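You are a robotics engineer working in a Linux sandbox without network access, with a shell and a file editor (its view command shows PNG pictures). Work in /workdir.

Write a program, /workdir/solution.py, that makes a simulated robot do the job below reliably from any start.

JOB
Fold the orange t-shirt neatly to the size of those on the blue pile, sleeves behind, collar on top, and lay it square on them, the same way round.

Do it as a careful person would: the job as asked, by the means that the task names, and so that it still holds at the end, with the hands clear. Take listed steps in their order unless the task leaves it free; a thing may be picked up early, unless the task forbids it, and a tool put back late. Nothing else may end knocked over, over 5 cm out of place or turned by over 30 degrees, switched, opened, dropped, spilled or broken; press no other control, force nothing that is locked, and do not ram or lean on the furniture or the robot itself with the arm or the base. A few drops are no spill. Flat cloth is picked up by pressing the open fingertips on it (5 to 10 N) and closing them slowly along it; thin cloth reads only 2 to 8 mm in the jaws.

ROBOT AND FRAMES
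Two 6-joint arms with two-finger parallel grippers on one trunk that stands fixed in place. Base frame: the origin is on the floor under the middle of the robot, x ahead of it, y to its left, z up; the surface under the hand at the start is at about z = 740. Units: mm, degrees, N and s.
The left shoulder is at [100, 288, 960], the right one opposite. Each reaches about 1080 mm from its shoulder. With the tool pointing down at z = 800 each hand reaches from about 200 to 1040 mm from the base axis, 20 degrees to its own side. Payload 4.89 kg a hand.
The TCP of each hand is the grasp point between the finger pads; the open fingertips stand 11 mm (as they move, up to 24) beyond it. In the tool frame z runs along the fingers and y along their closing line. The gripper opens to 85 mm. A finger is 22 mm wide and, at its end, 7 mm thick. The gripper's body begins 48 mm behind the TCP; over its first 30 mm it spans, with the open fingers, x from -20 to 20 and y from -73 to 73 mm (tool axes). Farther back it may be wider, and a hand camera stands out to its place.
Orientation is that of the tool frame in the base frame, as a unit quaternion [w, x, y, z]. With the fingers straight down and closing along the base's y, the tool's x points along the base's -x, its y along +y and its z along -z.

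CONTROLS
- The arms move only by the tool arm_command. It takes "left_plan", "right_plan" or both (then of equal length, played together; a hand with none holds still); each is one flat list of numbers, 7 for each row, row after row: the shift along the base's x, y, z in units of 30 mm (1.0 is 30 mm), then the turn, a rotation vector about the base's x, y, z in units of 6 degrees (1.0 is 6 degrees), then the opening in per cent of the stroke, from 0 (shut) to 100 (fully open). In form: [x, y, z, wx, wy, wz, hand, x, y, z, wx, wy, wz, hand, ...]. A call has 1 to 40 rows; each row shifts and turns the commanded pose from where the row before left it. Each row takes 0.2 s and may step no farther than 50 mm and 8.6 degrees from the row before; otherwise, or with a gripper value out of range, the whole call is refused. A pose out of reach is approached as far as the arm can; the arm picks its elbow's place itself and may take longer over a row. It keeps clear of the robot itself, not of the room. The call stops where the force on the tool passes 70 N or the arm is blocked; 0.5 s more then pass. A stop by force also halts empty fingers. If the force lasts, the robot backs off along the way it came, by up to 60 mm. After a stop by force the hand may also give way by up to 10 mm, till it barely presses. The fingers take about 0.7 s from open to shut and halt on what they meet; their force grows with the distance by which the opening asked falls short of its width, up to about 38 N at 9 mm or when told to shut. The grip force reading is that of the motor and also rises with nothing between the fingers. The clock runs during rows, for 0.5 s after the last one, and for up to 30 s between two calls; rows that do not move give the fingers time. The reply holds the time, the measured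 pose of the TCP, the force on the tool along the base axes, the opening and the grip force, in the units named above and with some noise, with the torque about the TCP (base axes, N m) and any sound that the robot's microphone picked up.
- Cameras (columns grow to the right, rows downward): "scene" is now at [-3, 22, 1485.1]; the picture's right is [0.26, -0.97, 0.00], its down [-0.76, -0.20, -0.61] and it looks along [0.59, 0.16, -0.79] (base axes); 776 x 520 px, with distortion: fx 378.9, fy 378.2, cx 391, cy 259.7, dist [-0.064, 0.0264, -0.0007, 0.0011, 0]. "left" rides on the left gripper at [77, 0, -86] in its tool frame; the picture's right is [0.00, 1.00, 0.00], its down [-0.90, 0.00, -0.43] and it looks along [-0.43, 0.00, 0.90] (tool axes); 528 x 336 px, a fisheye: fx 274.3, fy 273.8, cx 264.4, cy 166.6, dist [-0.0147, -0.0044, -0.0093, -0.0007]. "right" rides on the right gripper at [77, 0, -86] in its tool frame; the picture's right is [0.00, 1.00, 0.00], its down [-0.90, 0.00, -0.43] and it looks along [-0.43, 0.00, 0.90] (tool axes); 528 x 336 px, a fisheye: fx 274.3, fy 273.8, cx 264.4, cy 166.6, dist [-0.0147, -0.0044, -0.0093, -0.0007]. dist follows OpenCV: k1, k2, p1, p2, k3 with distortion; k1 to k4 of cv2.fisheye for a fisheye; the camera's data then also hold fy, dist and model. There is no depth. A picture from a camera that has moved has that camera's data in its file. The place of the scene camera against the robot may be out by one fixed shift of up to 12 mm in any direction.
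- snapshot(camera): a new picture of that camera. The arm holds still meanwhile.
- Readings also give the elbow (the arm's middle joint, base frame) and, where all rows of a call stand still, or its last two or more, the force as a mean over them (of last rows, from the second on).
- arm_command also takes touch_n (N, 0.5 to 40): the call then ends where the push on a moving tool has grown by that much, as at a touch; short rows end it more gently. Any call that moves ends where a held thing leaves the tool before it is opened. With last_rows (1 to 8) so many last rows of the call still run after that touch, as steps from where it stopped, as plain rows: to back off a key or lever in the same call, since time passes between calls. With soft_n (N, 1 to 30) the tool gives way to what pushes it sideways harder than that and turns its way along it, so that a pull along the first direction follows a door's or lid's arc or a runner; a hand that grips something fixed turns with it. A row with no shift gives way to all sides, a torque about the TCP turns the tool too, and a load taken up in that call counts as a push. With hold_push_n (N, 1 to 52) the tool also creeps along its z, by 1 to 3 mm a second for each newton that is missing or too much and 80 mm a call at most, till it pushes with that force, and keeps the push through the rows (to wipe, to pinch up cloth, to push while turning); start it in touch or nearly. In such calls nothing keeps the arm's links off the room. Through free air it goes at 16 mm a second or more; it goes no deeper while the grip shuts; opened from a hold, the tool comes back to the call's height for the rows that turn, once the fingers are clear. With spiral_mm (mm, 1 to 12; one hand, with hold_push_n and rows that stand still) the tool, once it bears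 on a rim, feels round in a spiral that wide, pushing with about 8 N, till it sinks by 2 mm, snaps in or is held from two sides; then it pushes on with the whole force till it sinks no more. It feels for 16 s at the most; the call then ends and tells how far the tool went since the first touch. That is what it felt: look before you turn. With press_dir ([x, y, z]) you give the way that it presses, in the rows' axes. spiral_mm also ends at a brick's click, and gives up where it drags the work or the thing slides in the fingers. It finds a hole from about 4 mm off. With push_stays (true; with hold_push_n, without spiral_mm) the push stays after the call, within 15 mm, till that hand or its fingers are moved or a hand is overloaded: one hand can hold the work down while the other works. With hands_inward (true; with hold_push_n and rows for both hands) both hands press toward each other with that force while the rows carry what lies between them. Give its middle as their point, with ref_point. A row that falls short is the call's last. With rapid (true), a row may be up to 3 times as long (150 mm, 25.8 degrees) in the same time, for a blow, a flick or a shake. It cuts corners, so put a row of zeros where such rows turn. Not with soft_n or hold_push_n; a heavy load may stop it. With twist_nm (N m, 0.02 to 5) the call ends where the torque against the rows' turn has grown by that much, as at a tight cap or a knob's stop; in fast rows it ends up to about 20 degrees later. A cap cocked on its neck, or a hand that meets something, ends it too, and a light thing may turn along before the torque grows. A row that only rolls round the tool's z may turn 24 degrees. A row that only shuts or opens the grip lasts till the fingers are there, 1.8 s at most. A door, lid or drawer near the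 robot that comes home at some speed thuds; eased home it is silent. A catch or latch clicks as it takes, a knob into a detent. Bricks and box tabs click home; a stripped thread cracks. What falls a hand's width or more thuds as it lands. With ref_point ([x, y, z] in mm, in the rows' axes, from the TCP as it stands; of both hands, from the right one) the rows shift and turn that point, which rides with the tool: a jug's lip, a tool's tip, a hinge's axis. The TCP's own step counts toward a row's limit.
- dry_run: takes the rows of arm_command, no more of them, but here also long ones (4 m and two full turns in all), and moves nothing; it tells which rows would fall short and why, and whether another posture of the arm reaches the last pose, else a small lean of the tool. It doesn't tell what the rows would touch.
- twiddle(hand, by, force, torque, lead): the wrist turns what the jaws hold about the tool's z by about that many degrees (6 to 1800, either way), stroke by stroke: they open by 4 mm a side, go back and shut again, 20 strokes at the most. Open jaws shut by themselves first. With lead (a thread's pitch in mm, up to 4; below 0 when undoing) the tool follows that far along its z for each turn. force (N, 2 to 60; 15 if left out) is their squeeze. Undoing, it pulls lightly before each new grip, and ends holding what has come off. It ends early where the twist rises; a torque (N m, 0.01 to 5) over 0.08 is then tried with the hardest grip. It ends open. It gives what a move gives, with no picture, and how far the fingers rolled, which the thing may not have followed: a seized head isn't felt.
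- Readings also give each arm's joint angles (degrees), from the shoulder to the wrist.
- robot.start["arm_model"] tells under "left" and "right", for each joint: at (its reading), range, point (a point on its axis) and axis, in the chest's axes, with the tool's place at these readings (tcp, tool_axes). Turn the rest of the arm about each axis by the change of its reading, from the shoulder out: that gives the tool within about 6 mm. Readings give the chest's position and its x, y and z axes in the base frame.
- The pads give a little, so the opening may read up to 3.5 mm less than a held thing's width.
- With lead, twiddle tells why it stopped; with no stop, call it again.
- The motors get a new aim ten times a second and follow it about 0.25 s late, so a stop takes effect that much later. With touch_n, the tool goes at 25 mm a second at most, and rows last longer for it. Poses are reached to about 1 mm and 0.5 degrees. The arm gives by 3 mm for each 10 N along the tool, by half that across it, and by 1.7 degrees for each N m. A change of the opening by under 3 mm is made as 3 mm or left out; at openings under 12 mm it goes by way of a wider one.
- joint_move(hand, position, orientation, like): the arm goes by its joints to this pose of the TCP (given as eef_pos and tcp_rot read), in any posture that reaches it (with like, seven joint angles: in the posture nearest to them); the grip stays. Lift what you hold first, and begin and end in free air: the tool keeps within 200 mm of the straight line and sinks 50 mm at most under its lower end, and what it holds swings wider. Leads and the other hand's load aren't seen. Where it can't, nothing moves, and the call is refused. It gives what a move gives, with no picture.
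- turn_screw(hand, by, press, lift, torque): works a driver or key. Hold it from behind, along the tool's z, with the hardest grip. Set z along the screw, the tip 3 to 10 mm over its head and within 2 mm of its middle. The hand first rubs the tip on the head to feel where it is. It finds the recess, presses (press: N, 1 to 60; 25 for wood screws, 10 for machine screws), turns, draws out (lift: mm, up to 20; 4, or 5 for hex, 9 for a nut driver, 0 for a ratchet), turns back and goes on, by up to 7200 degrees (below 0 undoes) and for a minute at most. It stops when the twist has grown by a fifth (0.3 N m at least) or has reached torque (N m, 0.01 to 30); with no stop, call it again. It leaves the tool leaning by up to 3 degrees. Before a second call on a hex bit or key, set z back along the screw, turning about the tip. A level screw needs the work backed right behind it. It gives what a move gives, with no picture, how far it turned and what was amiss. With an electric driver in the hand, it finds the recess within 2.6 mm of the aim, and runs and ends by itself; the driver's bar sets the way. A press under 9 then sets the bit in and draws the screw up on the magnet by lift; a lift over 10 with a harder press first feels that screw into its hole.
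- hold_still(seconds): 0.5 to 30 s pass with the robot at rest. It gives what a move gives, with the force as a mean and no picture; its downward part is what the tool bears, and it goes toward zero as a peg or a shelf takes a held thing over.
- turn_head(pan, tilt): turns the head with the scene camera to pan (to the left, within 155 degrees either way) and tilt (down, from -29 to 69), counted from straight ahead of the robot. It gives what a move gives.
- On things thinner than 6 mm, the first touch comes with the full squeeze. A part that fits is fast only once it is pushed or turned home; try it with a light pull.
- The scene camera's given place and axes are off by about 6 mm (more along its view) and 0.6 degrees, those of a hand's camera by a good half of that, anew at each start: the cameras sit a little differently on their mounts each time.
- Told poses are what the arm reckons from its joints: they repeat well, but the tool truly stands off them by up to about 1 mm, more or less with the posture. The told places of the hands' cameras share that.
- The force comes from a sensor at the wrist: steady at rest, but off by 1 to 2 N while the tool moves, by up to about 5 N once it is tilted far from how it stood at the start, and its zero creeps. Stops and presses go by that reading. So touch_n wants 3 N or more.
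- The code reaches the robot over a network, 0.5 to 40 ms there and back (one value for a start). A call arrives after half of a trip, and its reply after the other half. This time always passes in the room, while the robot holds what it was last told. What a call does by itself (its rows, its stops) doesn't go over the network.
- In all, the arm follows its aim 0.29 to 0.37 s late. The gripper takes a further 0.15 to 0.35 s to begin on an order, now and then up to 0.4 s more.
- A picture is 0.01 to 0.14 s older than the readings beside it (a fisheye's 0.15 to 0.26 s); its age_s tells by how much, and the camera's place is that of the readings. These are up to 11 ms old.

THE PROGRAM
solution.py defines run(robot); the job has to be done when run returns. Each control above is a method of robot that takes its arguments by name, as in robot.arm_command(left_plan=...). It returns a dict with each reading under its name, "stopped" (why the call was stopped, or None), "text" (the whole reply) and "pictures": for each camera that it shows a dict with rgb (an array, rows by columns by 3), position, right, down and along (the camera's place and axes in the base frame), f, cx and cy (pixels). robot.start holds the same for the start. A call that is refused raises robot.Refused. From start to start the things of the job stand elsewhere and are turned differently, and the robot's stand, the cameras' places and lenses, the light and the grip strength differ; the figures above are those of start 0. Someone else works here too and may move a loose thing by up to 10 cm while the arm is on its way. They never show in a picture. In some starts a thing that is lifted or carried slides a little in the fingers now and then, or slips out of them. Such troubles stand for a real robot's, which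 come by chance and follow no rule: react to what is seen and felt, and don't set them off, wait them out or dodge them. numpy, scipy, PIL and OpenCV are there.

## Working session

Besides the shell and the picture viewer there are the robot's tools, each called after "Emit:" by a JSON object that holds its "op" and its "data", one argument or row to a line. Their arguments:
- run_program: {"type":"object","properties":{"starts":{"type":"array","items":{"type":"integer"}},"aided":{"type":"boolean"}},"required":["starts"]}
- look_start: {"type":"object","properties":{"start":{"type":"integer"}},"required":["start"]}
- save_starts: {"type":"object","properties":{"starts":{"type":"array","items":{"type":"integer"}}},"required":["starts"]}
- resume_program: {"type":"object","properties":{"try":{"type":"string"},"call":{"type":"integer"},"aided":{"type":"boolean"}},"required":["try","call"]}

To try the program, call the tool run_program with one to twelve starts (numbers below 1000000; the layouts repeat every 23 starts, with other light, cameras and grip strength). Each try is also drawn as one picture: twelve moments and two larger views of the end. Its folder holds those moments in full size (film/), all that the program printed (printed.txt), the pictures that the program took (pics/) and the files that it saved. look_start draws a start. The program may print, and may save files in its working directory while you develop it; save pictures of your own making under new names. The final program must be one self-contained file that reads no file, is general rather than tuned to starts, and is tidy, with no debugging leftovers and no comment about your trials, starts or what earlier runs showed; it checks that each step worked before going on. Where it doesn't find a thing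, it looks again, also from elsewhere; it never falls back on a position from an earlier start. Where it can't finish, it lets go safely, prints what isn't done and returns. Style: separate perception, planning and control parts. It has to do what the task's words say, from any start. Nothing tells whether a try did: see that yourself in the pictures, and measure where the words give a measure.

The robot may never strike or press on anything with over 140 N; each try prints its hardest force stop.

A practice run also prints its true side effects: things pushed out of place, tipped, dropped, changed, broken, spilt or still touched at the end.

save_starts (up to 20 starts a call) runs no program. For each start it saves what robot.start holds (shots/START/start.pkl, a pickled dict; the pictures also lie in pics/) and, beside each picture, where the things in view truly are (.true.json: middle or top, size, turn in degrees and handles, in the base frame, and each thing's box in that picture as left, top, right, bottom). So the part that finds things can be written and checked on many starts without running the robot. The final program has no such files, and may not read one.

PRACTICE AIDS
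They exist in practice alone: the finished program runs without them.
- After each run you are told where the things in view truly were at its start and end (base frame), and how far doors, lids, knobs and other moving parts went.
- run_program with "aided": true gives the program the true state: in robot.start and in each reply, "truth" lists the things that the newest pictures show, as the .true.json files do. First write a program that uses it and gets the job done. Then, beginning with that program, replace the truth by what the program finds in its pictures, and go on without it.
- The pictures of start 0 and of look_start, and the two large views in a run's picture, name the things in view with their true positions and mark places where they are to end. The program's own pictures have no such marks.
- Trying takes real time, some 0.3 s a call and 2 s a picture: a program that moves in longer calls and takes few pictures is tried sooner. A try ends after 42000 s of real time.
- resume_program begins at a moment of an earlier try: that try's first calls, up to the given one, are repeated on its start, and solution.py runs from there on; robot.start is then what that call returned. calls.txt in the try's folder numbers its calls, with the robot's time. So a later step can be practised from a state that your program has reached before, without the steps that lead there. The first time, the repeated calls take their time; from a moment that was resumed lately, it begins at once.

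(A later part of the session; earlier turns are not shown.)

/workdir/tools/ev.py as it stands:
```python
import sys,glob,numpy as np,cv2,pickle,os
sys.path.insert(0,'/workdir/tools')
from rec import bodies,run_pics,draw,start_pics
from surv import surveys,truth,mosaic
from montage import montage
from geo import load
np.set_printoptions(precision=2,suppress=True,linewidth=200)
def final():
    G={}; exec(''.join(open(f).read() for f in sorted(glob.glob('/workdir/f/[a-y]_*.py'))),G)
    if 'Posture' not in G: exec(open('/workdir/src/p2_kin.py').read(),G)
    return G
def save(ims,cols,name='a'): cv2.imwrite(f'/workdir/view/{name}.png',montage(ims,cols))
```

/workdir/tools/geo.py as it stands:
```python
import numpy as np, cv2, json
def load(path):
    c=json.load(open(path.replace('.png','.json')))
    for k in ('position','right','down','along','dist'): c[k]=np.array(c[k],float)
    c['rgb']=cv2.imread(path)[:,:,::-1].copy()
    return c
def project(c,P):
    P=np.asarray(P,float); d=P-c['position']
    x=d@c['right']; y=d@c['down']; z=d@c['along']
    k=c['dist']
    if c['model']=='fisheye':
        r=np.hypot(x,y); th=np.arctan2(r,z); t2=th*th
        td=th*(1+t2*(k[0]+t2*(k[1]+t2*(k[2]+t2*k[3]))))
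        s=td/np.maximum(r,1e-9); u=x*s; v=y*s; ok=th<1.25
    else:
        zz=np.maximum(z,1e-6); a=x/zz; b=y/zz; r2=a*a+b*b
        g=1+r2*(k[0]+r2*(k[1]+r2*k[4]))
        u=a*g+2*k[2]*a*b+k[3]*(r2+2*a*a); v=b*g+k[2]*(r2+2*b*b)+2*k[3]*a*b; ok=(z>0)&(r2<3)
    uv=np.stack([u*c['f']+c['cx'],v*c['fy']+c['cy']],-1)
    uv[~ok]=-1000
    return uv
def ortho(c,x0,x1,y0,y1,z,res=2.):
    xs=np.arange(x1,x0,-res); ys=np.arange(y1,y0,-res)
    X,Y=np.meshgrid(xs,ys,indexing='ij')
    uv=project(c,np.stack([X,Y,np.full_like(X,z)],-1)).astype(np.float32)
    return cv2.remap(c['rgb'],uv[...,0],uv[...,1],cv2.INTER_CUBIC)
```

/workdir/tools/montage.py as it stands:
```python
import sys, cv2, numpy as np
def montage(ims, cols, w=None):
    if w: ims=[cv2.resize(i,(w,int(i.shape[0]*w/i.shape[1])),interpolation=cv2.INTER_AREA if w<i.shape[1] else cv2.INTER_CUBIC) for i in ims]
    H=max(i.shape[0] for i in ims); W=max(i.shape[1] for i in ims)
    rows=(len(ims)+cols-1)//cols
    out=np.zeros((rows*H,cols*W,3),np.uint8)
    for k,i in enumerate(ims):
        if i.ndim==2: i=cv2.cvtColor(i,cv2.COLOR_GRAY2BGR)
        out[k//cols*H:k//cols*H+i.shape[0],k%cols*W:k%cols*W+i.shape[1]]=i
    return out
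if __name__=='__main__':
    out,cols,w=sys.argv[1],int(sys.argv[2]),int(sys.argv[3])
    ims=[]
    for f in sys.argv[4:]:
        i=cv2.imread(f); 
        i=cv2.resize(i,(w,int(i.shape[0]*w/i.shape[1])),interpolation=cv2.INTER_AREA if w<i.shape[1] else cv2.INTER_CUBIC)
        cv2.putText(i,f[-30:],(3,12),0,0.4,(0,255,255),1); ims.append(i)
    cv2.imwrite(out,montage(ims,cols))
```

View /workdir/runs/016_start13/film.png

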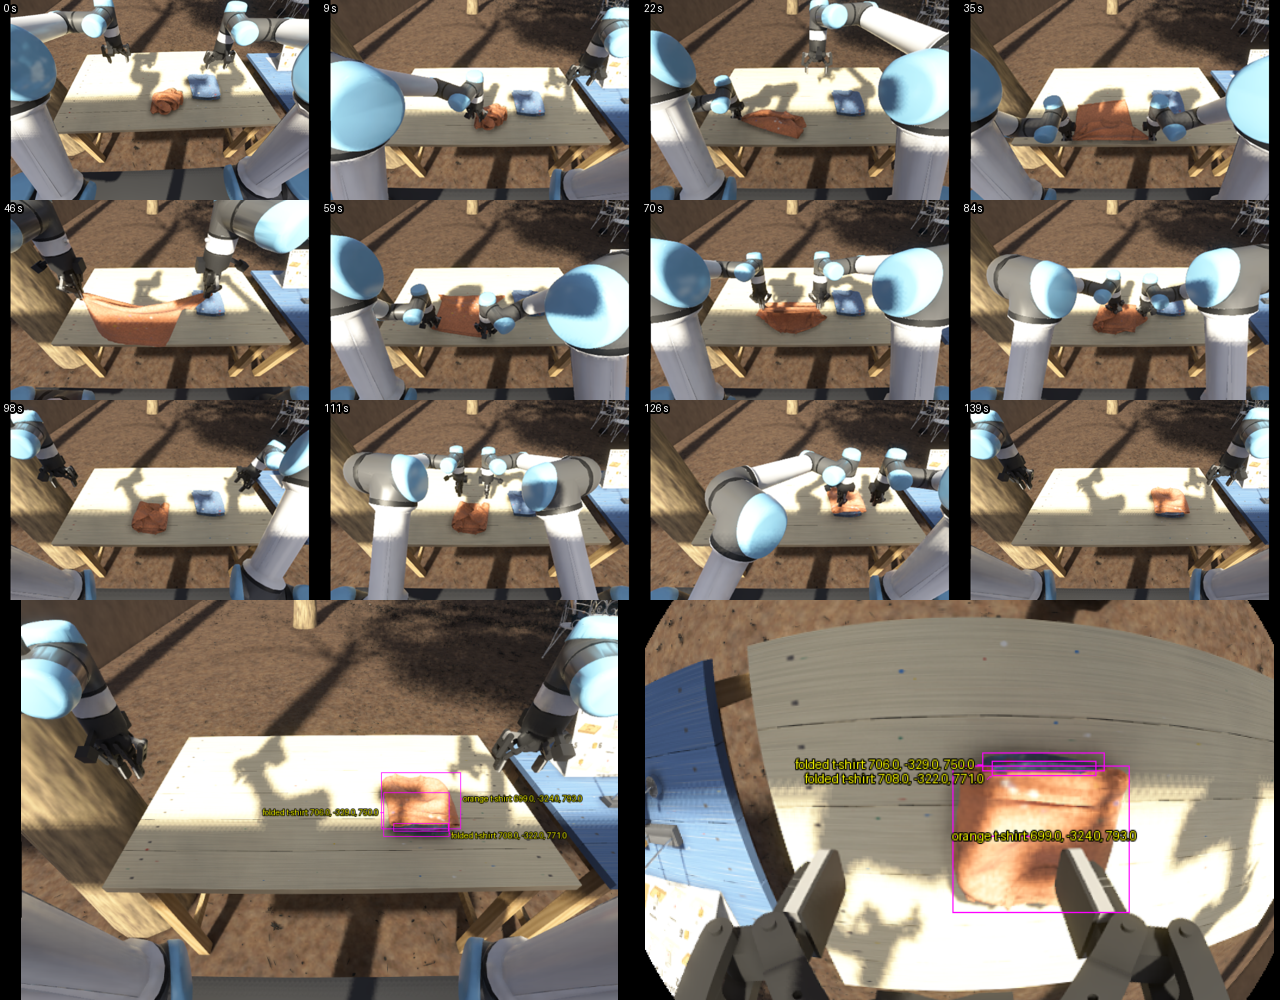

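```bash
cd /workdir; cut -c1-190 runs/016_start13/debug.txt
```

```text
#1 survey/turn_head t1.1 W2  | [674,208,997] y-0 l0 F[0.1,0.0,0.2] w85.3 | [602,-312,991] y0 l0 F[0.1,0.2,-0.1] w85.3
#2 survey/look t3.3 W7  | [655,329,1157] y-0 l13 F[-0.7,-0.7,0.1] w85.3 | [655,-330,1157] y0 l13 F[-0.2,0.1,0.2] w85.3
      truth [[513,-41,742],[581,-88,745],[582,-145,741],[533,28,741]] neck [691.0, -80.0, 749.0] top 828.0
      find_table (398,1.21e+03,-762,648)
      find_pile [711.7,-333.8]
#6 measure_pile/look t5.0 W15  | [655,329,1157] y-0 l13 F[-0.3,-0.6,0.3] w85.3 | [746,-334,1036] y0 l13 F[-0.8,-0.1,0.8] w85.3
      seam_depth 0.0326
      seam_depth -0.0315
      measure_pile F(716,-333,176.4)
#8 take_corner t7.6 W21  | [621,-60,1036] y0 l13 F[-0.2,-0.1,0.1] w85.3 | [521,-450,1060] y0 l0 F[-0.2,0.0,0.0] w85.3
#10 take_corner/pinch t9.4 W26  | [516,30,822] y-29 l0 F[0.2,-0.5,0.7] w40.3 | [521,-450,1060] y0 l0 F[-0.3,-0.2,0.0] w85.3
      aim [515.3,29.9] [3.9,-9.4]
#12 take_corner/pinch t11.1 W48  | [520,21,743] y-29 l0 F[-1.0,0.3,4.2] w40.3 | [521,-450,1060] y0 l0 F[0.0,0.0,-0.1] w85.3
#13 take_corner/pinch t13.0 W96  | [521,20,745] y-29 l0 F[-0.2,-0.1,9.2] w6.8 | [521,-450,1060] y0 l0 F[-0.2,0.2,-0.1] w85.3
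#14 take_opposite_corner/lay_rope t16.8 W203  | [568,-132,1336] y-90 l27 F[0.7,-0.6,-0.8] w6.5 | [520,-449,1060] y-0 l0 F[0.1,0.1,0.1] w85.3
#15 take_opposite_corner/lay_rope t22.2 W365  | [571,396,760] y-90 l0 F[-0.5,-0.8,-0.2] w6.5 | [605,-73,1066] y-0 l13 F[-0.8,-0.3,0.4] w85.3
      truth [[632,182,742],[467,15,743],[530,-29,745],[572,387,748]] neck [609.0, 150.0, 744.0] top 790.0
#17 take_opposite_corner/pinch t24.2 W422  | [571,396,760] y-90 l0 F[-0.6,-0.7,-0.3] w6.5 | [531,-15,822] y81 l1 F[0.0,0.1,0.7] w40.0
      aim [530.8,-14.1] [3.0,7.2]
#19 take_opposite_corner/pinch t25.9 W470  | [571,396,760] y-90 l0 F[-0.1,-0.4,-0.2] w6.5 | [534,-7,742] y81 l0 F[0.6,-0.1,1.1] w40.0
#20 take_opposite_corner/pinch t27.4 W513  | [571,396,760] y-90 l0 F[-0.1,-0.5,-0.2] w6.5 | [534,-6,743] y81 l0 F[-0.6,0.7,5.9] w4.0
#21 lay/hang t29.7 W572  | [798,268,1110] y-90 l0 F[0.0,-0.6,-0.7] w6.5 | [797,-137,1106] y90 l3 F[-0.1,0.4,-0.4] w4.0
#22 lay/hang t30.6 W592  | [797,281,1110] y-90 l0 F[-0.1,-1.3,-0.4] w6.5 | [798,-148,1110] y90 l3 F[0.0,0.8,-0.5] w4.0
#23 lay/hang t31.5 W611  | [797,293,1110] y-90 l0 F[-0.8,-1.7,-0.9] w6.5 | [797,-160,1110] y90 l0 F[0.5,1.0,-0.1] w4.0
#24 take_sleeves/lay t34.9 W684  | [428,293,754] y-90 l0 F[0.7,-0.8,0.2] w6.5 | [429,-161,754] y90 l0 F[0.6,0.6,0.3] w4.0
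#25 take_sleeves/release t37.0 W741  | [429,293,754] y-90 l0 F[0.7,-0.5,0.3] w6.5 | [420,-170,864] y90 l0 F[0.0,-0.5,-0.4] w24.1
#26 take_sleeves/look t38.9 W799  | [428,293,754] y-90 l0 F[0.3,-1.1,0.5] w6.5 | [635,-8,1139] y-0 l11 F[-0.5,-0.2,-0.1] w85.3
      truth [[698,311,751],[757,-26,742],[424,-179,757],[434,285,745]] neck [564.0, 67.0, 746.0] top 774.0
      find_skirt (F(267,55,370.3),0.781)
      find_sleeves {l:([428.4,293.5],[0.0,1.0]),r:([428.7,-161.3],[-0.0,-1.0])}
#28 take_sleeves/pinch t41.0 W865  | [428,293,754] y-90 l0 F[0.3,-0.8,0.6] w6.5 | [429,-144,822] y90 l0 F[0.3,0.0,0.6] w40.0
      aim [428.7,-144.3] [-7.1,-14.3]
#30 take_sleeves/pinch t42.7 W915  | [428,293,754] y-90 l0 F[0.4,-0.4,0.7] w6.5 | [422,-159,743] y90 l0 F[0.4,0.1,3.3] w40.0
#31 take_sleeves/pinch t44.3 W976  | [428,293,754] y-90 l0 F[0.5,-0.6,0.7] w6.5 | [424,-158,744] y90 l0 F[2.4,0.6,8.3] w3.6
#32 lay/hang t46.3 W1036  | [368,286,1149] y-90 l0 F[-0.5,-1.0,-0.7] w6.5 | [366,-153,1147] y90 l1 F[0.3,0.3,-0.6] w3.6
#33 lay/hang t47.2 W1058  | [367,299,1150] y-90 l0 F[-0.1,-1.6,-0.4] w6.5 | [367,-166,1150] y90 l0 F[-0.1,0.9,-0.2] w3.6
#34 take_hem/lay t50.9 W1158  | [778,298,755] y-90 l0 F[-0.4,-0.5,-0.2] w6.5 | [777,-166,754] y90 l0 F[-0.2,0.7,0.3] w3.6
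#35 take_hem/release t53.4 W1223  | [786,307,864] y-90 l0 F[-0.2,-0.8,-0.5] w24.5 | [786,-175,864] y90 l0 F[-0.1,-0.3,-0.7] w23.8
#36 take_hem/look t55.2 W1229  | [593,201,1117] y0 l13 F[-0.7,-0.6,-0.3] w85.3 | [593,-69,1117] y-0 l13 F[-0.3,-0.4,0.2] w85.3
      truth [[510,314,742],[443,-28,749],[795,-172,751],[775,292,745]] neck [676.0, 73.0, 751.0] top 772.0
      find_skirt (F(929,60,170.4),0.81)
#39 take_hem/pinch t57.8 W1239  | [509,297,822] y-10 l0 F[-0.1,-0.5,0.1] w31.3 | [454,-27,822] y-10 l0 F[0.3,0.1,0.6] w31.0
      aim [508.3,297.7] [10.4,1.3]
      aim [453.7,-26.7] [3.3,1.5]
#42 take_hem/pinch t59.5 W1264  | [519,300,743] y-9 l0 F[-0.3,0.7,4.9] w31.3 | [457,-24,742] y-10 l0 F[-0.4,-0.8,4.5] w31.0
#43 take_hem/pinch t61.0 W1307  | [520,299,743] y-9 l0 F[-0.3,-2.3,3.9] w2.9 | [458,-24,743] y-10 l0 F[1.1,2.2,5.2] w2.5
      folding_place F(448,66,0.0)
#44 fold_in_half/hang t63.5 W1374  | [396,223,1248] y-0 l0 F[0.0,-0.5,-0.5] w2.9 | [397,-91,1248] y0 l0 F[0.1,0.6,-0.4] w2.5
#45 fold_in_half/hang t64.3 W1395  | [398,227,1250] y0 l0 F[-0.2,-1.1,-0.6] w2.9 | [398,-93,1250] y0 l1 F[0.1,0.6,-0.4] w2.5
#46 fold_in_half/hang t65.2 W1415  | [398,231,1250] y0 l0 F[-0.1,-1.9,-0.6] w2.9 | [398,-99,1250] y-0 l0 F[0.2,1.6,-0.1] w2.5
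#47 fold_in_half t68.4 W1501  | [772,231,940] y-0 l0 F[-0.4,-1.6,-0.5] w2.9 | [773,-99,940] y0 l0 F[0.0,1.0,-0.1] w2.5
#48 fold_in_half t70.5 W1558  | [572,232,855] y-0 l16 F[-0.4,-1.3,-0.2] w2.9 | [572,-99,856] y-0 l16 F[-0.7,1.0,0.6] w2.5
      truth [[559,232,857],[559,-99,864],[585,-162,741],[628,281,741]] neck [477.0, 84.0, 745.0] top 874.0
      find_shoulders (F(477,94,-10.0),0.699)
#51 fold_in_half t72.6 W1618  | [542,250,754] y-10 l0 F[-0.1,-2.0,0.3] w2.9 | [484,-75,754] y-10 l0 F[0.7,0.6,0.7] w2.5
#52 fold_in_half/release t74.9 W1652  | [538,262,864] y-10 l0 F[-0.2,-0.2,-0.2] w24.1 | [477,-85,863] y-10 l0 F[0.1,0.0,-0.6] w24.5
      seam_depth 0.00404
#53 fold_in_half/look t77.0 W1657  | [630,208,1066] y-0 l13 F[-1.0,-0.2,-0.1] w85.3 | [630,-61,1067] y0 l13 F[-0.8,0.0,0.1] w85.3
      truth [[522,261,742],[471,-80,748],[579,-167,741],[628,281,741]] neck [472.0, 85.0, 742.0] top 772.0
      find_halved (F(479,80,-6.0),0.454)
#56 fold_sides/pinch t78.7 W1666  | [658,291,822] y-34 l0 F[-0.4,-0.5,0.1] w31.3 | [610,-163,822] y22 l0 F[0.3,-0.1,0.2] w31.0
      aim [657.5,291.1] [-1.7,-2.5]
      aim [609.6,-163.0] [-6.3,15.8]
#59 fold_sides/pinch t80.4 W1691  | [656,288,743] y-34 l0 F[-0.1,0.1,4.3] w31.3 | [604,-148,743] y22 l0 F[0.6,-0.2,2.4] w31.0
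#60 fold_sides/pinch t82.0 W1737  | [656,288,744] y-34 l0 F[-1.6,-2.1,6.0] w2.5 | [604,-147,743] y22 l0 F[-0.6,1.2,5.7] w2.5
#61 fold_sides t84.2 W1814  | [622,42,754] y22 l0 F[-0.2,-0.2,0.0] w2.5 | [604,-147,743] y22 l0 F[-0.9,1.6,7.1] w2.5
#62 fold_sides/release t86.5 W1886  | [641,-5,864] y22 l0 F[-0.2,-0.6,-0.3] w24.5 | [604,-147,743] y22 l0 F[-0.7,0.3,5.7] w2.5
#63 fold_sides t88.1 W1935  | [665,366,1037] y0 l13 F[-0.6,-0.7,0.1] w85.3 | [604,-147,743] y22 l0 F[-1.3,-0.9,7.6] w2.5
#64 fold_sides t90.9 W2009  | [665,365,1037] y0 l13 F[-0.8,-0.7,-0.6] w85.3 | [619,76,759] y-34 l0 F[-0.1,-0.1,0.8] w2.5
#65 fold_sides/release t93.1 W2064  | [665,366,1037] y0 l13 F[-0.5,-0.7,-0.5] w85.3 | [649,118,869] y-34 l0 F[-0.3,0.0,-0.1] w24.5
#66 measure_pile/look t95.0 W2069  | [666,366,1036] y0 l13 F[-0.7,-0.5,-0.1] w85.3 | [751,-334,1037] y-0 l13 F[-0.8,0.1,0.6] w85.3
      truth [[496,115,758],[484,5,761],[599,74,769],[660,110,763]] neck [475.0, 90.0, 742.0] top 787.0
      measure_pile F(715,-334,176.4)
      stacking_place F(718,-294,176.4)
#68 stack/slide_pile t98.3 W2078  | [520,450,1060] y0 l0 F[-0.5,-0.6,-0.5] w85.3 | [706,-479,897] y-93 l21 F[1.0,-0.7,-0.9] w85.3
#69 stack/slide_pile t100.3 W2084  | [520,450,1060] y0 l0 F[-0.1,-0.5,-0.4] w85.3 | [706,-480,738] y-94 l21 F[0.5,-0.5,-0.9] w85.3
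#70 stack/slide_pile t102.4 W2092  | [520,450,1060] y0 l0 F[-0.3,-0.6,-0.5] w85.3 | [710,-410,738] y-94 l21 F[0.7,-2.9,1.2] w85.3
#71 stack/slide_pile t103.9 W2096  | [520,450,1060] y0 l0 F[0.5,-0.8,-0.1] w85.3 | [708,-450,897] y-94 l21 F[0.6,-0.8,-1.6] w85.3
#72 measure_pile/look t106.8 W2104  | [520,450,1060] y0 l0 F[-0.4,-0.8,-0.2] w85.3 | [753,-296,1037] y-0 l13 F[-0.7,-0.6,0.7] w85.3
      measure_pile F(712,-305,180.4)
#74 stack t108.7 W2109  | [643,66,1036] y-0 l13 F[-0.6,-0.3,0.2] w85.3 | [748,-305,1036] y0 l13 F[-0.7,-0.3,0.8] w85.3
      extent (F(597,67,-6.0),[240.6,224.1])
#77 stack/pinch t111.0 W2117  | [723,145,826] y-96 l9 F[-0.3,-0.3,-0.4] w36.7 | [702,-35,826] y84 l9 F[-0.6,-0.4,0.7] w36.4
      aim [722.0,144.2] [-3.4,-3.7]
      aim [703.1,-34.8] [2.1,0.8]
#80 stack/pinch t112.9 W2152  | [718,140,747] y-96 l9 F[-0.7,-0.1,2.1] w36.7 | [706,-35,747] y84 l9 F[-0.5,0.1,2.2] w36.4
#81 stack/pinch t114.4 W2204  | [718,140,750] y-96 l9 F[-2.7,-0.1,9.0] w4.3 | [705,-34,748] y84 l9 F[-2.2,0.0,7.8] w2.9
#82 stack t118.3 W2315  | [863,-209,1043] y-90 l45 F[1.7,-0.8,-0.6] w3.6 | [865,-401,1044] y90 l0 F[0.1,1.0,-0.4] w2.5
      truth [[825,-259,830],[837,-365,823],[800,-342,891],[787,-252,905]] neck [853.0, -281.0, 805.0] top 1055.0
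      truth [[828,-260,830],[840,-365,823],[801,-340,891],[789,-254,904]] neck [855.0, -281.0, 805.0] top 1055.0
#85 stack t122.0 W2419  | [606,-210,795] y-89 l1 F[3.9,-1.7,6.4] w3.6 | [606,-402,792] y90 l0 F[1.2,-0.1,3.3] w2.5
#86 stack/release t126.2 W2508  | [562,-210,901] y-90 l0 F[0.0,-0.7,-0.3] w24.5 | [563,-402,901] y90 l0 F[-0.2,-0.6,0.1] w23.8
#87 inspect t129.6 W2514  | [520,450,1060] y0 l0 F[-0.1,-0.5,-0.1] w24.5 | [748,-305,1076] y-0 l13 F[-0.6,-0.7,0.6] w85.3
      truth [[810,-277,783],[800,-368,783],[691,-377,782],[715,-252,787]] neck [830.0, -283.0, 791.0] top 818.0
      extent (F(709,-310,180.4),[228.8,233.3])
>>> The shirt measures 229 by 233 mm and lies within 14 mm of the pile's edges.
#89 leave/slide_pile t131.7 W2518  | [520,450,1060] y-0 l0 F[0.0,-0.5,-0.3] w24.5 | [711,-158,899] y-90 l21 F[-0.9,0.3,2.0] w85.3
#90 leave/slide_pile t133.8 W2521  | [520,450,1060] y0 l0 F[0.2,-0.6,-0.5] w24.5 | [711,-159,737] y-90 l21 F[-0.6,0.1,2.2] w85.3
#91 leave/slide_pile t135.8 W2539  | [520,450,1060] y0 l0 F[-0.1,-0.6,-0.5] w24.5 | [711,-217,737] y-90 l21 F[-0.4,1.7,2.2] w85.3
#92 leave/slide_pile t137.3 W2543  | [520,450,1060] y-0 l0 F[-0.1,-0.3,-0.4] w24.5 | [711,-177,897] y-90 l20 F[-0.3,0.2,1.3] w85.3
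#93 leave t139.2 W2545  | [520,450,1060] y-0 l1 F[-0.1,-0.7,0.3] w24.5 | [520,-450,1059] y-0 l1 F[-0.4,-0.3,0.1] w85.3
```

```bash
cd /workdir; cat > tools/show.py <<'E'
"""show.py run pic... [-c cols] [-w width]: montage of a run's pictures by call number"""
import sys,glob; sys.path.insert(0,'/workdir/tools')
from ev import *
a=sys.argv[1:]; cols=int(a.pop(a.index('-c')+1)) if '-c' in a else 3; w=int(a.pop(a.index('-w')+1)) if '-w' in a else 528
a=[x for x in a if x[0]!='-']; ims=[]
for x in a:
    if '_' in x and 'start' in x: run=x; continue
    f=glob.glob(f'/workdir/runs/{run}/pics/{int(x):03d}_*.png')[0]; im=cv2.imread(f); im=cv2.resize(im,(w,w*336//528),interpolation=cv2.INTER_CUBIC)
    cv2.putText(im,run+' '+os.path.basename(f)[:-4],(4,14),0,.5,(255,0,0)); ims.append(im)
save(ims,cols)
E
ls runs/016_start13/pics | grep png | tr '\n' ' '; cut -c1-190 runs/016_start8/debug.txt | head -90
```

```text
000_left.png 000_right.png 000_scene.png 003_left.png 004_right.png 005_scene.png 007_right.png 009_left.png 012_left.png 019_right.png 021_right.png 032_right.png 035_right.png 045_left.png 046_right.png 048_left.png 049_right.png 060_left.png 061_right.png 066_left.png 067_right.png 069_left.png 070_right.png 081_right.png 089_right.png 091_left.png 092_right.png 095_left.png 096_right.png 101_left.png 102_right.png 107_right.png #1 survey/turn_head t1.1 W2  | [636,214,1027] y-0 l0 F[0.0,0.1,0.2] w85.2 | [529,-281,993] y-0 l0 F[0.0,-0.1,0.0] w85.2
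#2 survey/look t2.5 W5  | [656,331,1156] y-0 l13 F[-1.6,0.9,0.5] w85.2 | [656,-331,1156] y-0 l13 F[0.3,0.0,0.3] w85.2
      truth [[875,-66,742],[800,-31,745],[789,25,741],[866,-138,741]] neck [693.0, -57.0, 749.0] top 828.0
      find_table (188,992,-752,652)
      find_pile [784.9,315.5]
#6 measure_pile/look t4.1 W13  | [809,317,1039] y-0 l11 F[-2.0,0.0,1.4] w85.2 | [656,-331,1156] y-0 l13 F[0.6,-0.3,0.3] w85.2
      seam_depth 0.0676
      seam_depth -0.0063
      measure_pile F(792,313,-2.2)
#8 take_corner t5.7 W17  | [520,450,1060] y0 l0 F[-0.7,-0.5,0.7] w85.2 | [788,-87,1046] y0 l6 F[0.5,-0.2,0.6] w85.2
#10 take_corner/pinch t8.1 W23  | [520,450,1060] y0 l0 F[0.0,-0.5,0.3] w85.2 | [883,-141,822] y-17 l0 F[0.0,0.2,0.9] w40.4
      aim [881.9,-141.1] [8.7,7.2]
#12 take_corner/pinch t9.8 W36  | [520,450,1060] y0 l0 F[-0.9,-0.7,1.3] w85.2 | [891,-134,743] y-16 l0 F[-0.3,0.5,1.2] w40.4
#13 take_corner/pinch t11.3 W64  | [520,450,1060] y0 l0 F[-1.0,-1.1,1.1] w85.2 | [891,-134,743] y-16 l0 F[-1.2,0.0,3.5] w4.0
#14 take_opposite_corner/lay_rope t14.6 W149  | [520,450,1060] y-0 l0 F[-0.2,0.1,0.6] w85.2 | [569,116,1337] y-90 l24 F[-1.2,0.6,1.1] w3.6
#15 take_opposite_corner/lay_rope t20.9 W301  | [605,57,1068] y0 l13 F[-1.6,0.2,0.5] w85.2 | [571,-414,760] y-90 l0 F[0.1,0.2,0.5] w3.6
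      truth [[508,-186,742],[628,-41,742],[549,32,751],[580,-388,752]] neck [530.0, -137.0, 757.0] top 788.0
#17 take_opposite_corner/pinch t23.7 W363  | [570,12,821] y-65 l0 F[-0.6,-0.9,0.7] w40.4 | [571,-414,760] y-90 l0 F[-0.1,0.5,0.2] w3.6
      truth [[508,-186,742],[628,-41,742],[549,32,751],[580,-388,753]] neck [530.0, -137.0, 757.0] top 788.0
      aim [568.8,12.4] [-10.8,-3.9]
#19 take_opposite_corner/pinch t25.4 W399  | [558,8,742] y-65 l0 F[-0.5,-0.7,1.8] w40.4 | [571,-414,760] y-90 l0 F[0.2,0.5,0.5] w3.6
#20 take_opposite_corner/pinch t27.1 W443  | [558,8,743] y-65 l0 F[0.6,-0.6,4.9] w6.4 | [571,-414,760] y-90 l0 F[0.2,0.5,0.5] w3.6
#21 lay/hang t29.2 W500  | [405,127,1108] y-90 l0 F[-0.2,-0.7,-0.5] w6.4 | [405,-295,1110] y-90 l0 F[-0.1,0.0,-0.2] w3.6
#22 lay/hang t30.1 W523  | [405,140,1110] y-90 l0 F[-0.3,-1.1,-0.1] w6.4 | [405,-308,1110] y-90 l0 F[0.4,1.3,-0.5] w3.6
#23 lay/hang t30.9 W546  | [405,152,1110] y-90 l0 F[0.2,-2.5,-0.3] w6.4 | [404,-319,1110] y-90 l0 F[-0.2,2.8,0.3] w3.6
#24 take_sleeves/lay t34.4 W630  | [774,153,754] y-90 l0 F[-0.8,-2.9,0.0] w6.4 | [775,-320,754] y-90 l0 F[-0.7,2.3,0.5] w3.6
#25 take_sleeves/release t36.5 W671  | [783,162,865] y-90 l0 F[-0.7,-0.3,0.0] w24.4 | [775,-320,754] y-90 l0 F[-0.9,0.2,0.4] w3.6
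#26 take_sleeves/look t38.4 W715  | [612,-17,1137] y-0 l12 F[-1.3,0.6,-0.7] w85.2 | [775,-321,754] y-90 l0 F[-0.3,0.2,0.7] w3.6
      truth [[508,-289,747],[493,49,742],[768,171,752],[752,-310,743]] neck [748.0, -45.0, 745.0] top 782.0
      find_skirt (F(965,-104,181.2),0.716)
      find_sleeves {l:([774.3,152.7],[0.0,1.0]),r:([774.7,-320.0],[-0.0,-1.0])}
#28 take_sleeves/pinch t40.4 W767  | [774,137,822] y-90 l0 F[-0.5,-0.8,0.5] w40.8 | [775,-320,754] y-90 l0 F[-0.1,0.3,0.7] w3.6
      aim [774.3,135.7] [-8.2,10.0]
#30 take_sleeves/pinch t42.1 W818  | [766,145,742] y-90 l0 F[-0.6,-0.7,1.0] w40.8 | [775,-320,754] y-90 l0 F[0.1,0.0,0.7] w3.6
#31 take_sleeves/pinch t43.6 W861  | [767,145,742] y-90 l0 F[0.3,0.0,3.8] w4.8 | [775,-320,754] y-90 l0 F[0.1,0.3,0.6] w3.6
#32 lay/hang t45.7 W922  | [834,136,1148] y-90 l12 F[0.5,-1.7,-0.3] w4.8 | [834,-304,1150] y-90 l6 F[-0.5,0.4,0.0] w3.6
#33 lay/hang t46.6 W955  | [835,148,1150] y-90 l12 F[0.0,-2.3,0.3] w4.8 | [836,-316,1150] y-90 l6 F[-0.6,0.9,0.4] w3.6
#34 take_hem/lay t50.3 W1069  | [425,149,754] y-90 l0 F[0.2,-0.4,-0.1] w4.8 | [425,-316,754] y-90 l0 F[0.5,0.6,-0.1] w3.6
#35 take_hem/release t52.3 W1112  | [416,157,864] y-90 l0 F[-1.1,-0.9,-0.3] w23.6 | [416,-325,864] y-90 l0 F[-0.3,0.4,0.0] w23.6
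#36 take_hem/look t54.3 W1117  | [671,58,1117] y-0 l11 F[-1.3,0.4,-0.1] w85.2 | [680,-218,1116] y0 l13 F[0.7,-0.1,0.6] w85.2
      truth [[712,-301,744],[743,45,751],[428,174,755],[451,-308,754]] neck [435.0, -41.0, 741.0] top 774.0
      find_skirt (F(265,-80,354.5),0.59)
#39 take_hem/pinch t56.6 W1125  | [733,40,822] y-6 l0 F[-0.7,-0.3,0.5] w30.8 | [701,-288,822] y-6 l0 F[0.4,0.2,0.7] w30.8
      aim [733.1,39.8] [-0.2,-2.0]
      aim [701.3,-287.6] [0.7,-3.1]
#42 take_hem/pinch t58.5 W1149  | [733,38,743] y-6 l0 F[-0.7,-0.5,2.0] w30.8 | [702,-291,743] y-5 l0 F[-1.0,-0.3,2.8] w30.8
#43 take_hem/pinch t60.0 W1195  | [733,37,743] y-6 l1 F[-1.1,-3.5,4.7] w2.4 | [703,-290,743] y-5 l0 F[-0.4,1.9,6.2] w2.4
      folding_place F(725,-84,180.0)
#44 fold_in_half/hang t62.5 W1259  | [774,72,1248] y0 l21 F[1.0,-2.3,-0.5] w2.4 | [774,-239,1247] y-0 l12 F[-0.6,0.1,0.0] w2.4
#45 fold_in_half t65.6 W1330  | [400,71,939] y-0 l0 F[-0.2,-0.6,0.4] w2.4 | [400,-239,940] y0 l0 F[0.3,0.5,0.1] w2.4
#46 fold_in_half t67.5 W1378  | [561,72,875] y0 l16 F[-2.0,-0.2,0.2] w2.4 | [560,-239,875] y0 l16 F[0.3,-0.1,0.6] w2.4
      truth [[573,-240,872],[571,72,884],[644,122,742],[553,-275,756]] neck [715.0, -94.0, 742.0] top 891.0
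      find_shoulders (F(727,-115,172.4),0.431)
#49 fold_in_half/hang t69.9 W1438  | [775,62,1250] y0 l21 F[1.3,-2.1,0.2] w2.4 | [775,-230,1249] y-0 l12 F[-0.7,0.6,0.3] w2.4
#50 fold_in_half t73.0 W1510  | [399,62,939] y0 l0 F[0.2,-0.5,0.0] w2.4 | [400,-231,940] y0 l0 F[0.3,0.5,0.5] w2.4
#51 fold_in_half t74.9 W1555  | [560,63,875] y-0 l16 F[-1.6,0.0,1.1] w2.4 | [560,-230,875] y0 l16 F[0.6,0.3,0.3] w2.4
      truth [[573,-230,872],[571,63,884],[639,145,757],[578,-299,754]] neck [724.0, -95.0, 742.0] top 891.0
      find_shoulders (F(738,-105,175.9),0.401)
#54 fold_in_half/hang t77.4 W1611  | [775,53,1250] y0 l21 F[1.1,-1.8,-0.7] w2.4 | [775,-221,1250] y-0 l12 F[-0.6,0.1,0.2] w2.4
#55 fold_in_half/hang t78.2 W1627  | [775,58,1250] y0 l21 F[1.5,-2.4,0.4] w2.4 | [775,-226,1250] y-0 l12 F[-0.5,0.5,0.7] w2.4
#56 fold_in_half t81.3 W1690  | [400,58,940] y-0 l0 F[-0.1,0.0,0.5] w2.4 | [399,-226,940] y0 l0 F[0.7,0.2,1.1] w2.4
#57 fold_in_half t83.2 W1735  | [560,59,875] y-0 l16 F[-2.2,0.4,0.7] w2.4 | [560,-226,875] y0 l16 F[0.5,0.2,0.6] w2.4
      truth [[573,-227,871],[571,59,884],[632,135,748],[577,-293,751]] neck [717.0, -91.0, 742.0] top 890.0
      find_shoulders (F(725,-124,170.5),0.409)
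#60 fold_in_half t85.3 W1793  | [712,22,753] y-9 l0 F[-0.7,-0.6,0.3] w2.4 | [666,-259,754] y-10 l0 F[-0.1,0.1,0.8] w2.4
#61 fold_in_half/release t87.3 W1844  | [719,31,864] y-9 l0 F[-0.5,-0.5,0.6] w24.4 | [669,-270,864] y-10 l0 F[-0.1,0.1,0.4] w23.6
      seam_depth -0.0158
#62 fold_in_half/look t88.8 W1849  | [642,31,1067] y-0 l13 F[-1.7,0.6,0.2] w85.2 | [642,-239,1067] y-0 l13 F[0.7,0.4,-0.2] w85.2
      truth [[669,-283,742],[724,34,760],[635,142,748],[577,-296,751]] neck [726.0, -96.0, 742.0] top 770.0
      find_halved (F(735,-115,178.4),0.346)
>>> Setback: the halved shirt does not lie flat.
#65 survey/turn_head t90.0 W1855  | [642,31,1067] y-0 l13 F[-1.5,0.6,0.0] w85.2 | [642,-239,1067] y-0 l13 F[0.6,0.1,0.2] w85.2
#66 survey/look t91.6 W1859  | [655,330,1156] y0 l13 F[-1.0,0.0,0.5] w85.2 | [655,-330,1157] y0 l13 F[0.2,0.3,0.1] w85.2
      find_pile [786.1,314.4]
#70 take_corner t93.2 W1867  | [520,450,1060] y0 l0 F[-0.4,-1.0,-0.4] w85.2 | [637,-230,1036] y0 l13 F[0.9,0.2,0.6] w85.2
#72 take_corner/pinch t95.4 W1874  | [520,450,1060] y0 l0 F[-0.6,-1.2,-0.1] w85.2 | [564,-288,822] y-85 l0 F[-0.3,0.1,0.7] w40.0
      aim [564.6,-287.3] [13.5,-5.3]
#74 take_corner/pinch t97.1 W1896  | [520,450,1060] y0 l0 F[-0.7,-1.2,0.4] w85.2 | [578,-292,742] y-85 l0 F[0.0,-0.2,2.1] w40.0
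#75 take_corner/pinch t98.6 W1935  | [520,450,1060] y0 l0 F[-0.4,-1.2,0.6] w85.2 | [579,-292,743] y-85 l0 F[-0.8,-0.3,8.2] w4.4
#76 take_opposite_corner/lay_rope t101.7 W2008  | [520,450,1060] y0 l0 F[-0.3,-0.8,0.6] w85.2 | [569,116,1337] y-90 l24 F[-1.3,0.3,0.8] w4.0
#77 take_opposite_corner/lay_rope t107.2 W2121  | [605,55,1067] y-0 l13 F[-1.1,0.3,0.2] w85.2 | [571,-414,760] y-90 l0 F[0.1,1.2,1.0] w4.0
      truth [[469,-52,770],[529,-37,742],[559,97,747],[571,-421,773]] neck [654.0, -157.0, 748.0] top 781.0
#79 take_opposite_corner/pinch t109.2 W2168  | [551,81,822] y-81 l0 F[-1.0,-0.5,-0.3] w39.6 | [571,-414,760] y-90 l0 F[0.3,1.4,0.7] w4.0
      aim [551.0,80.9] [-6.2,-6.9]
#81 take_opposite_corner/pinch t110.9 W2206  | [545,74,744] y-81 l0 F[-0.9,0.1,4.1] w40.0 | [571,-414,760] y-90 l0 F[0.3,1.2,0.4] w4.0
#82 take_opposite_corner/pinch t116.5 W2354  | [545,73,745] y-81 l0 F[-2.9,0.2,7.8] w4.4 | [571,-414,760] y-90 l0 F[0.2,1.0,0.6] w4.0
#83 lay/hang t118.6 W2402  | [404,161,1107] y-90 l0 F[0.1,-1.4,-0.5] w4.0 | [404,-328,1110] y-90 l0 F[0.2,0.3,0.0] w4.0
#84 lay/hang t119.5 W2421  | [405,172,1110] y-90 l0 F[-0.3,-1.3,0.1] w4.0 | [406,-340,1110] y-90 l0 F[-0.2,1.7,0.1] w4.0
#85 take_sleeves/lay t123.0 W2500  | [775,173,754] y-90 l0 F[-0.7,-1.0,1.2] w4.0 | [774,-340,754] y-90 l0 F[-0.2,1.5,0.7] w4.0
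#86 take_sleeves/release t125.1 W2526  | [783,181,864] y-90 l0 F[-0.4,0.0,-0.3] w24.0 | [774,-340,754] y-90 l0 F[-0.5,-0.1,0.7] w4.0
```

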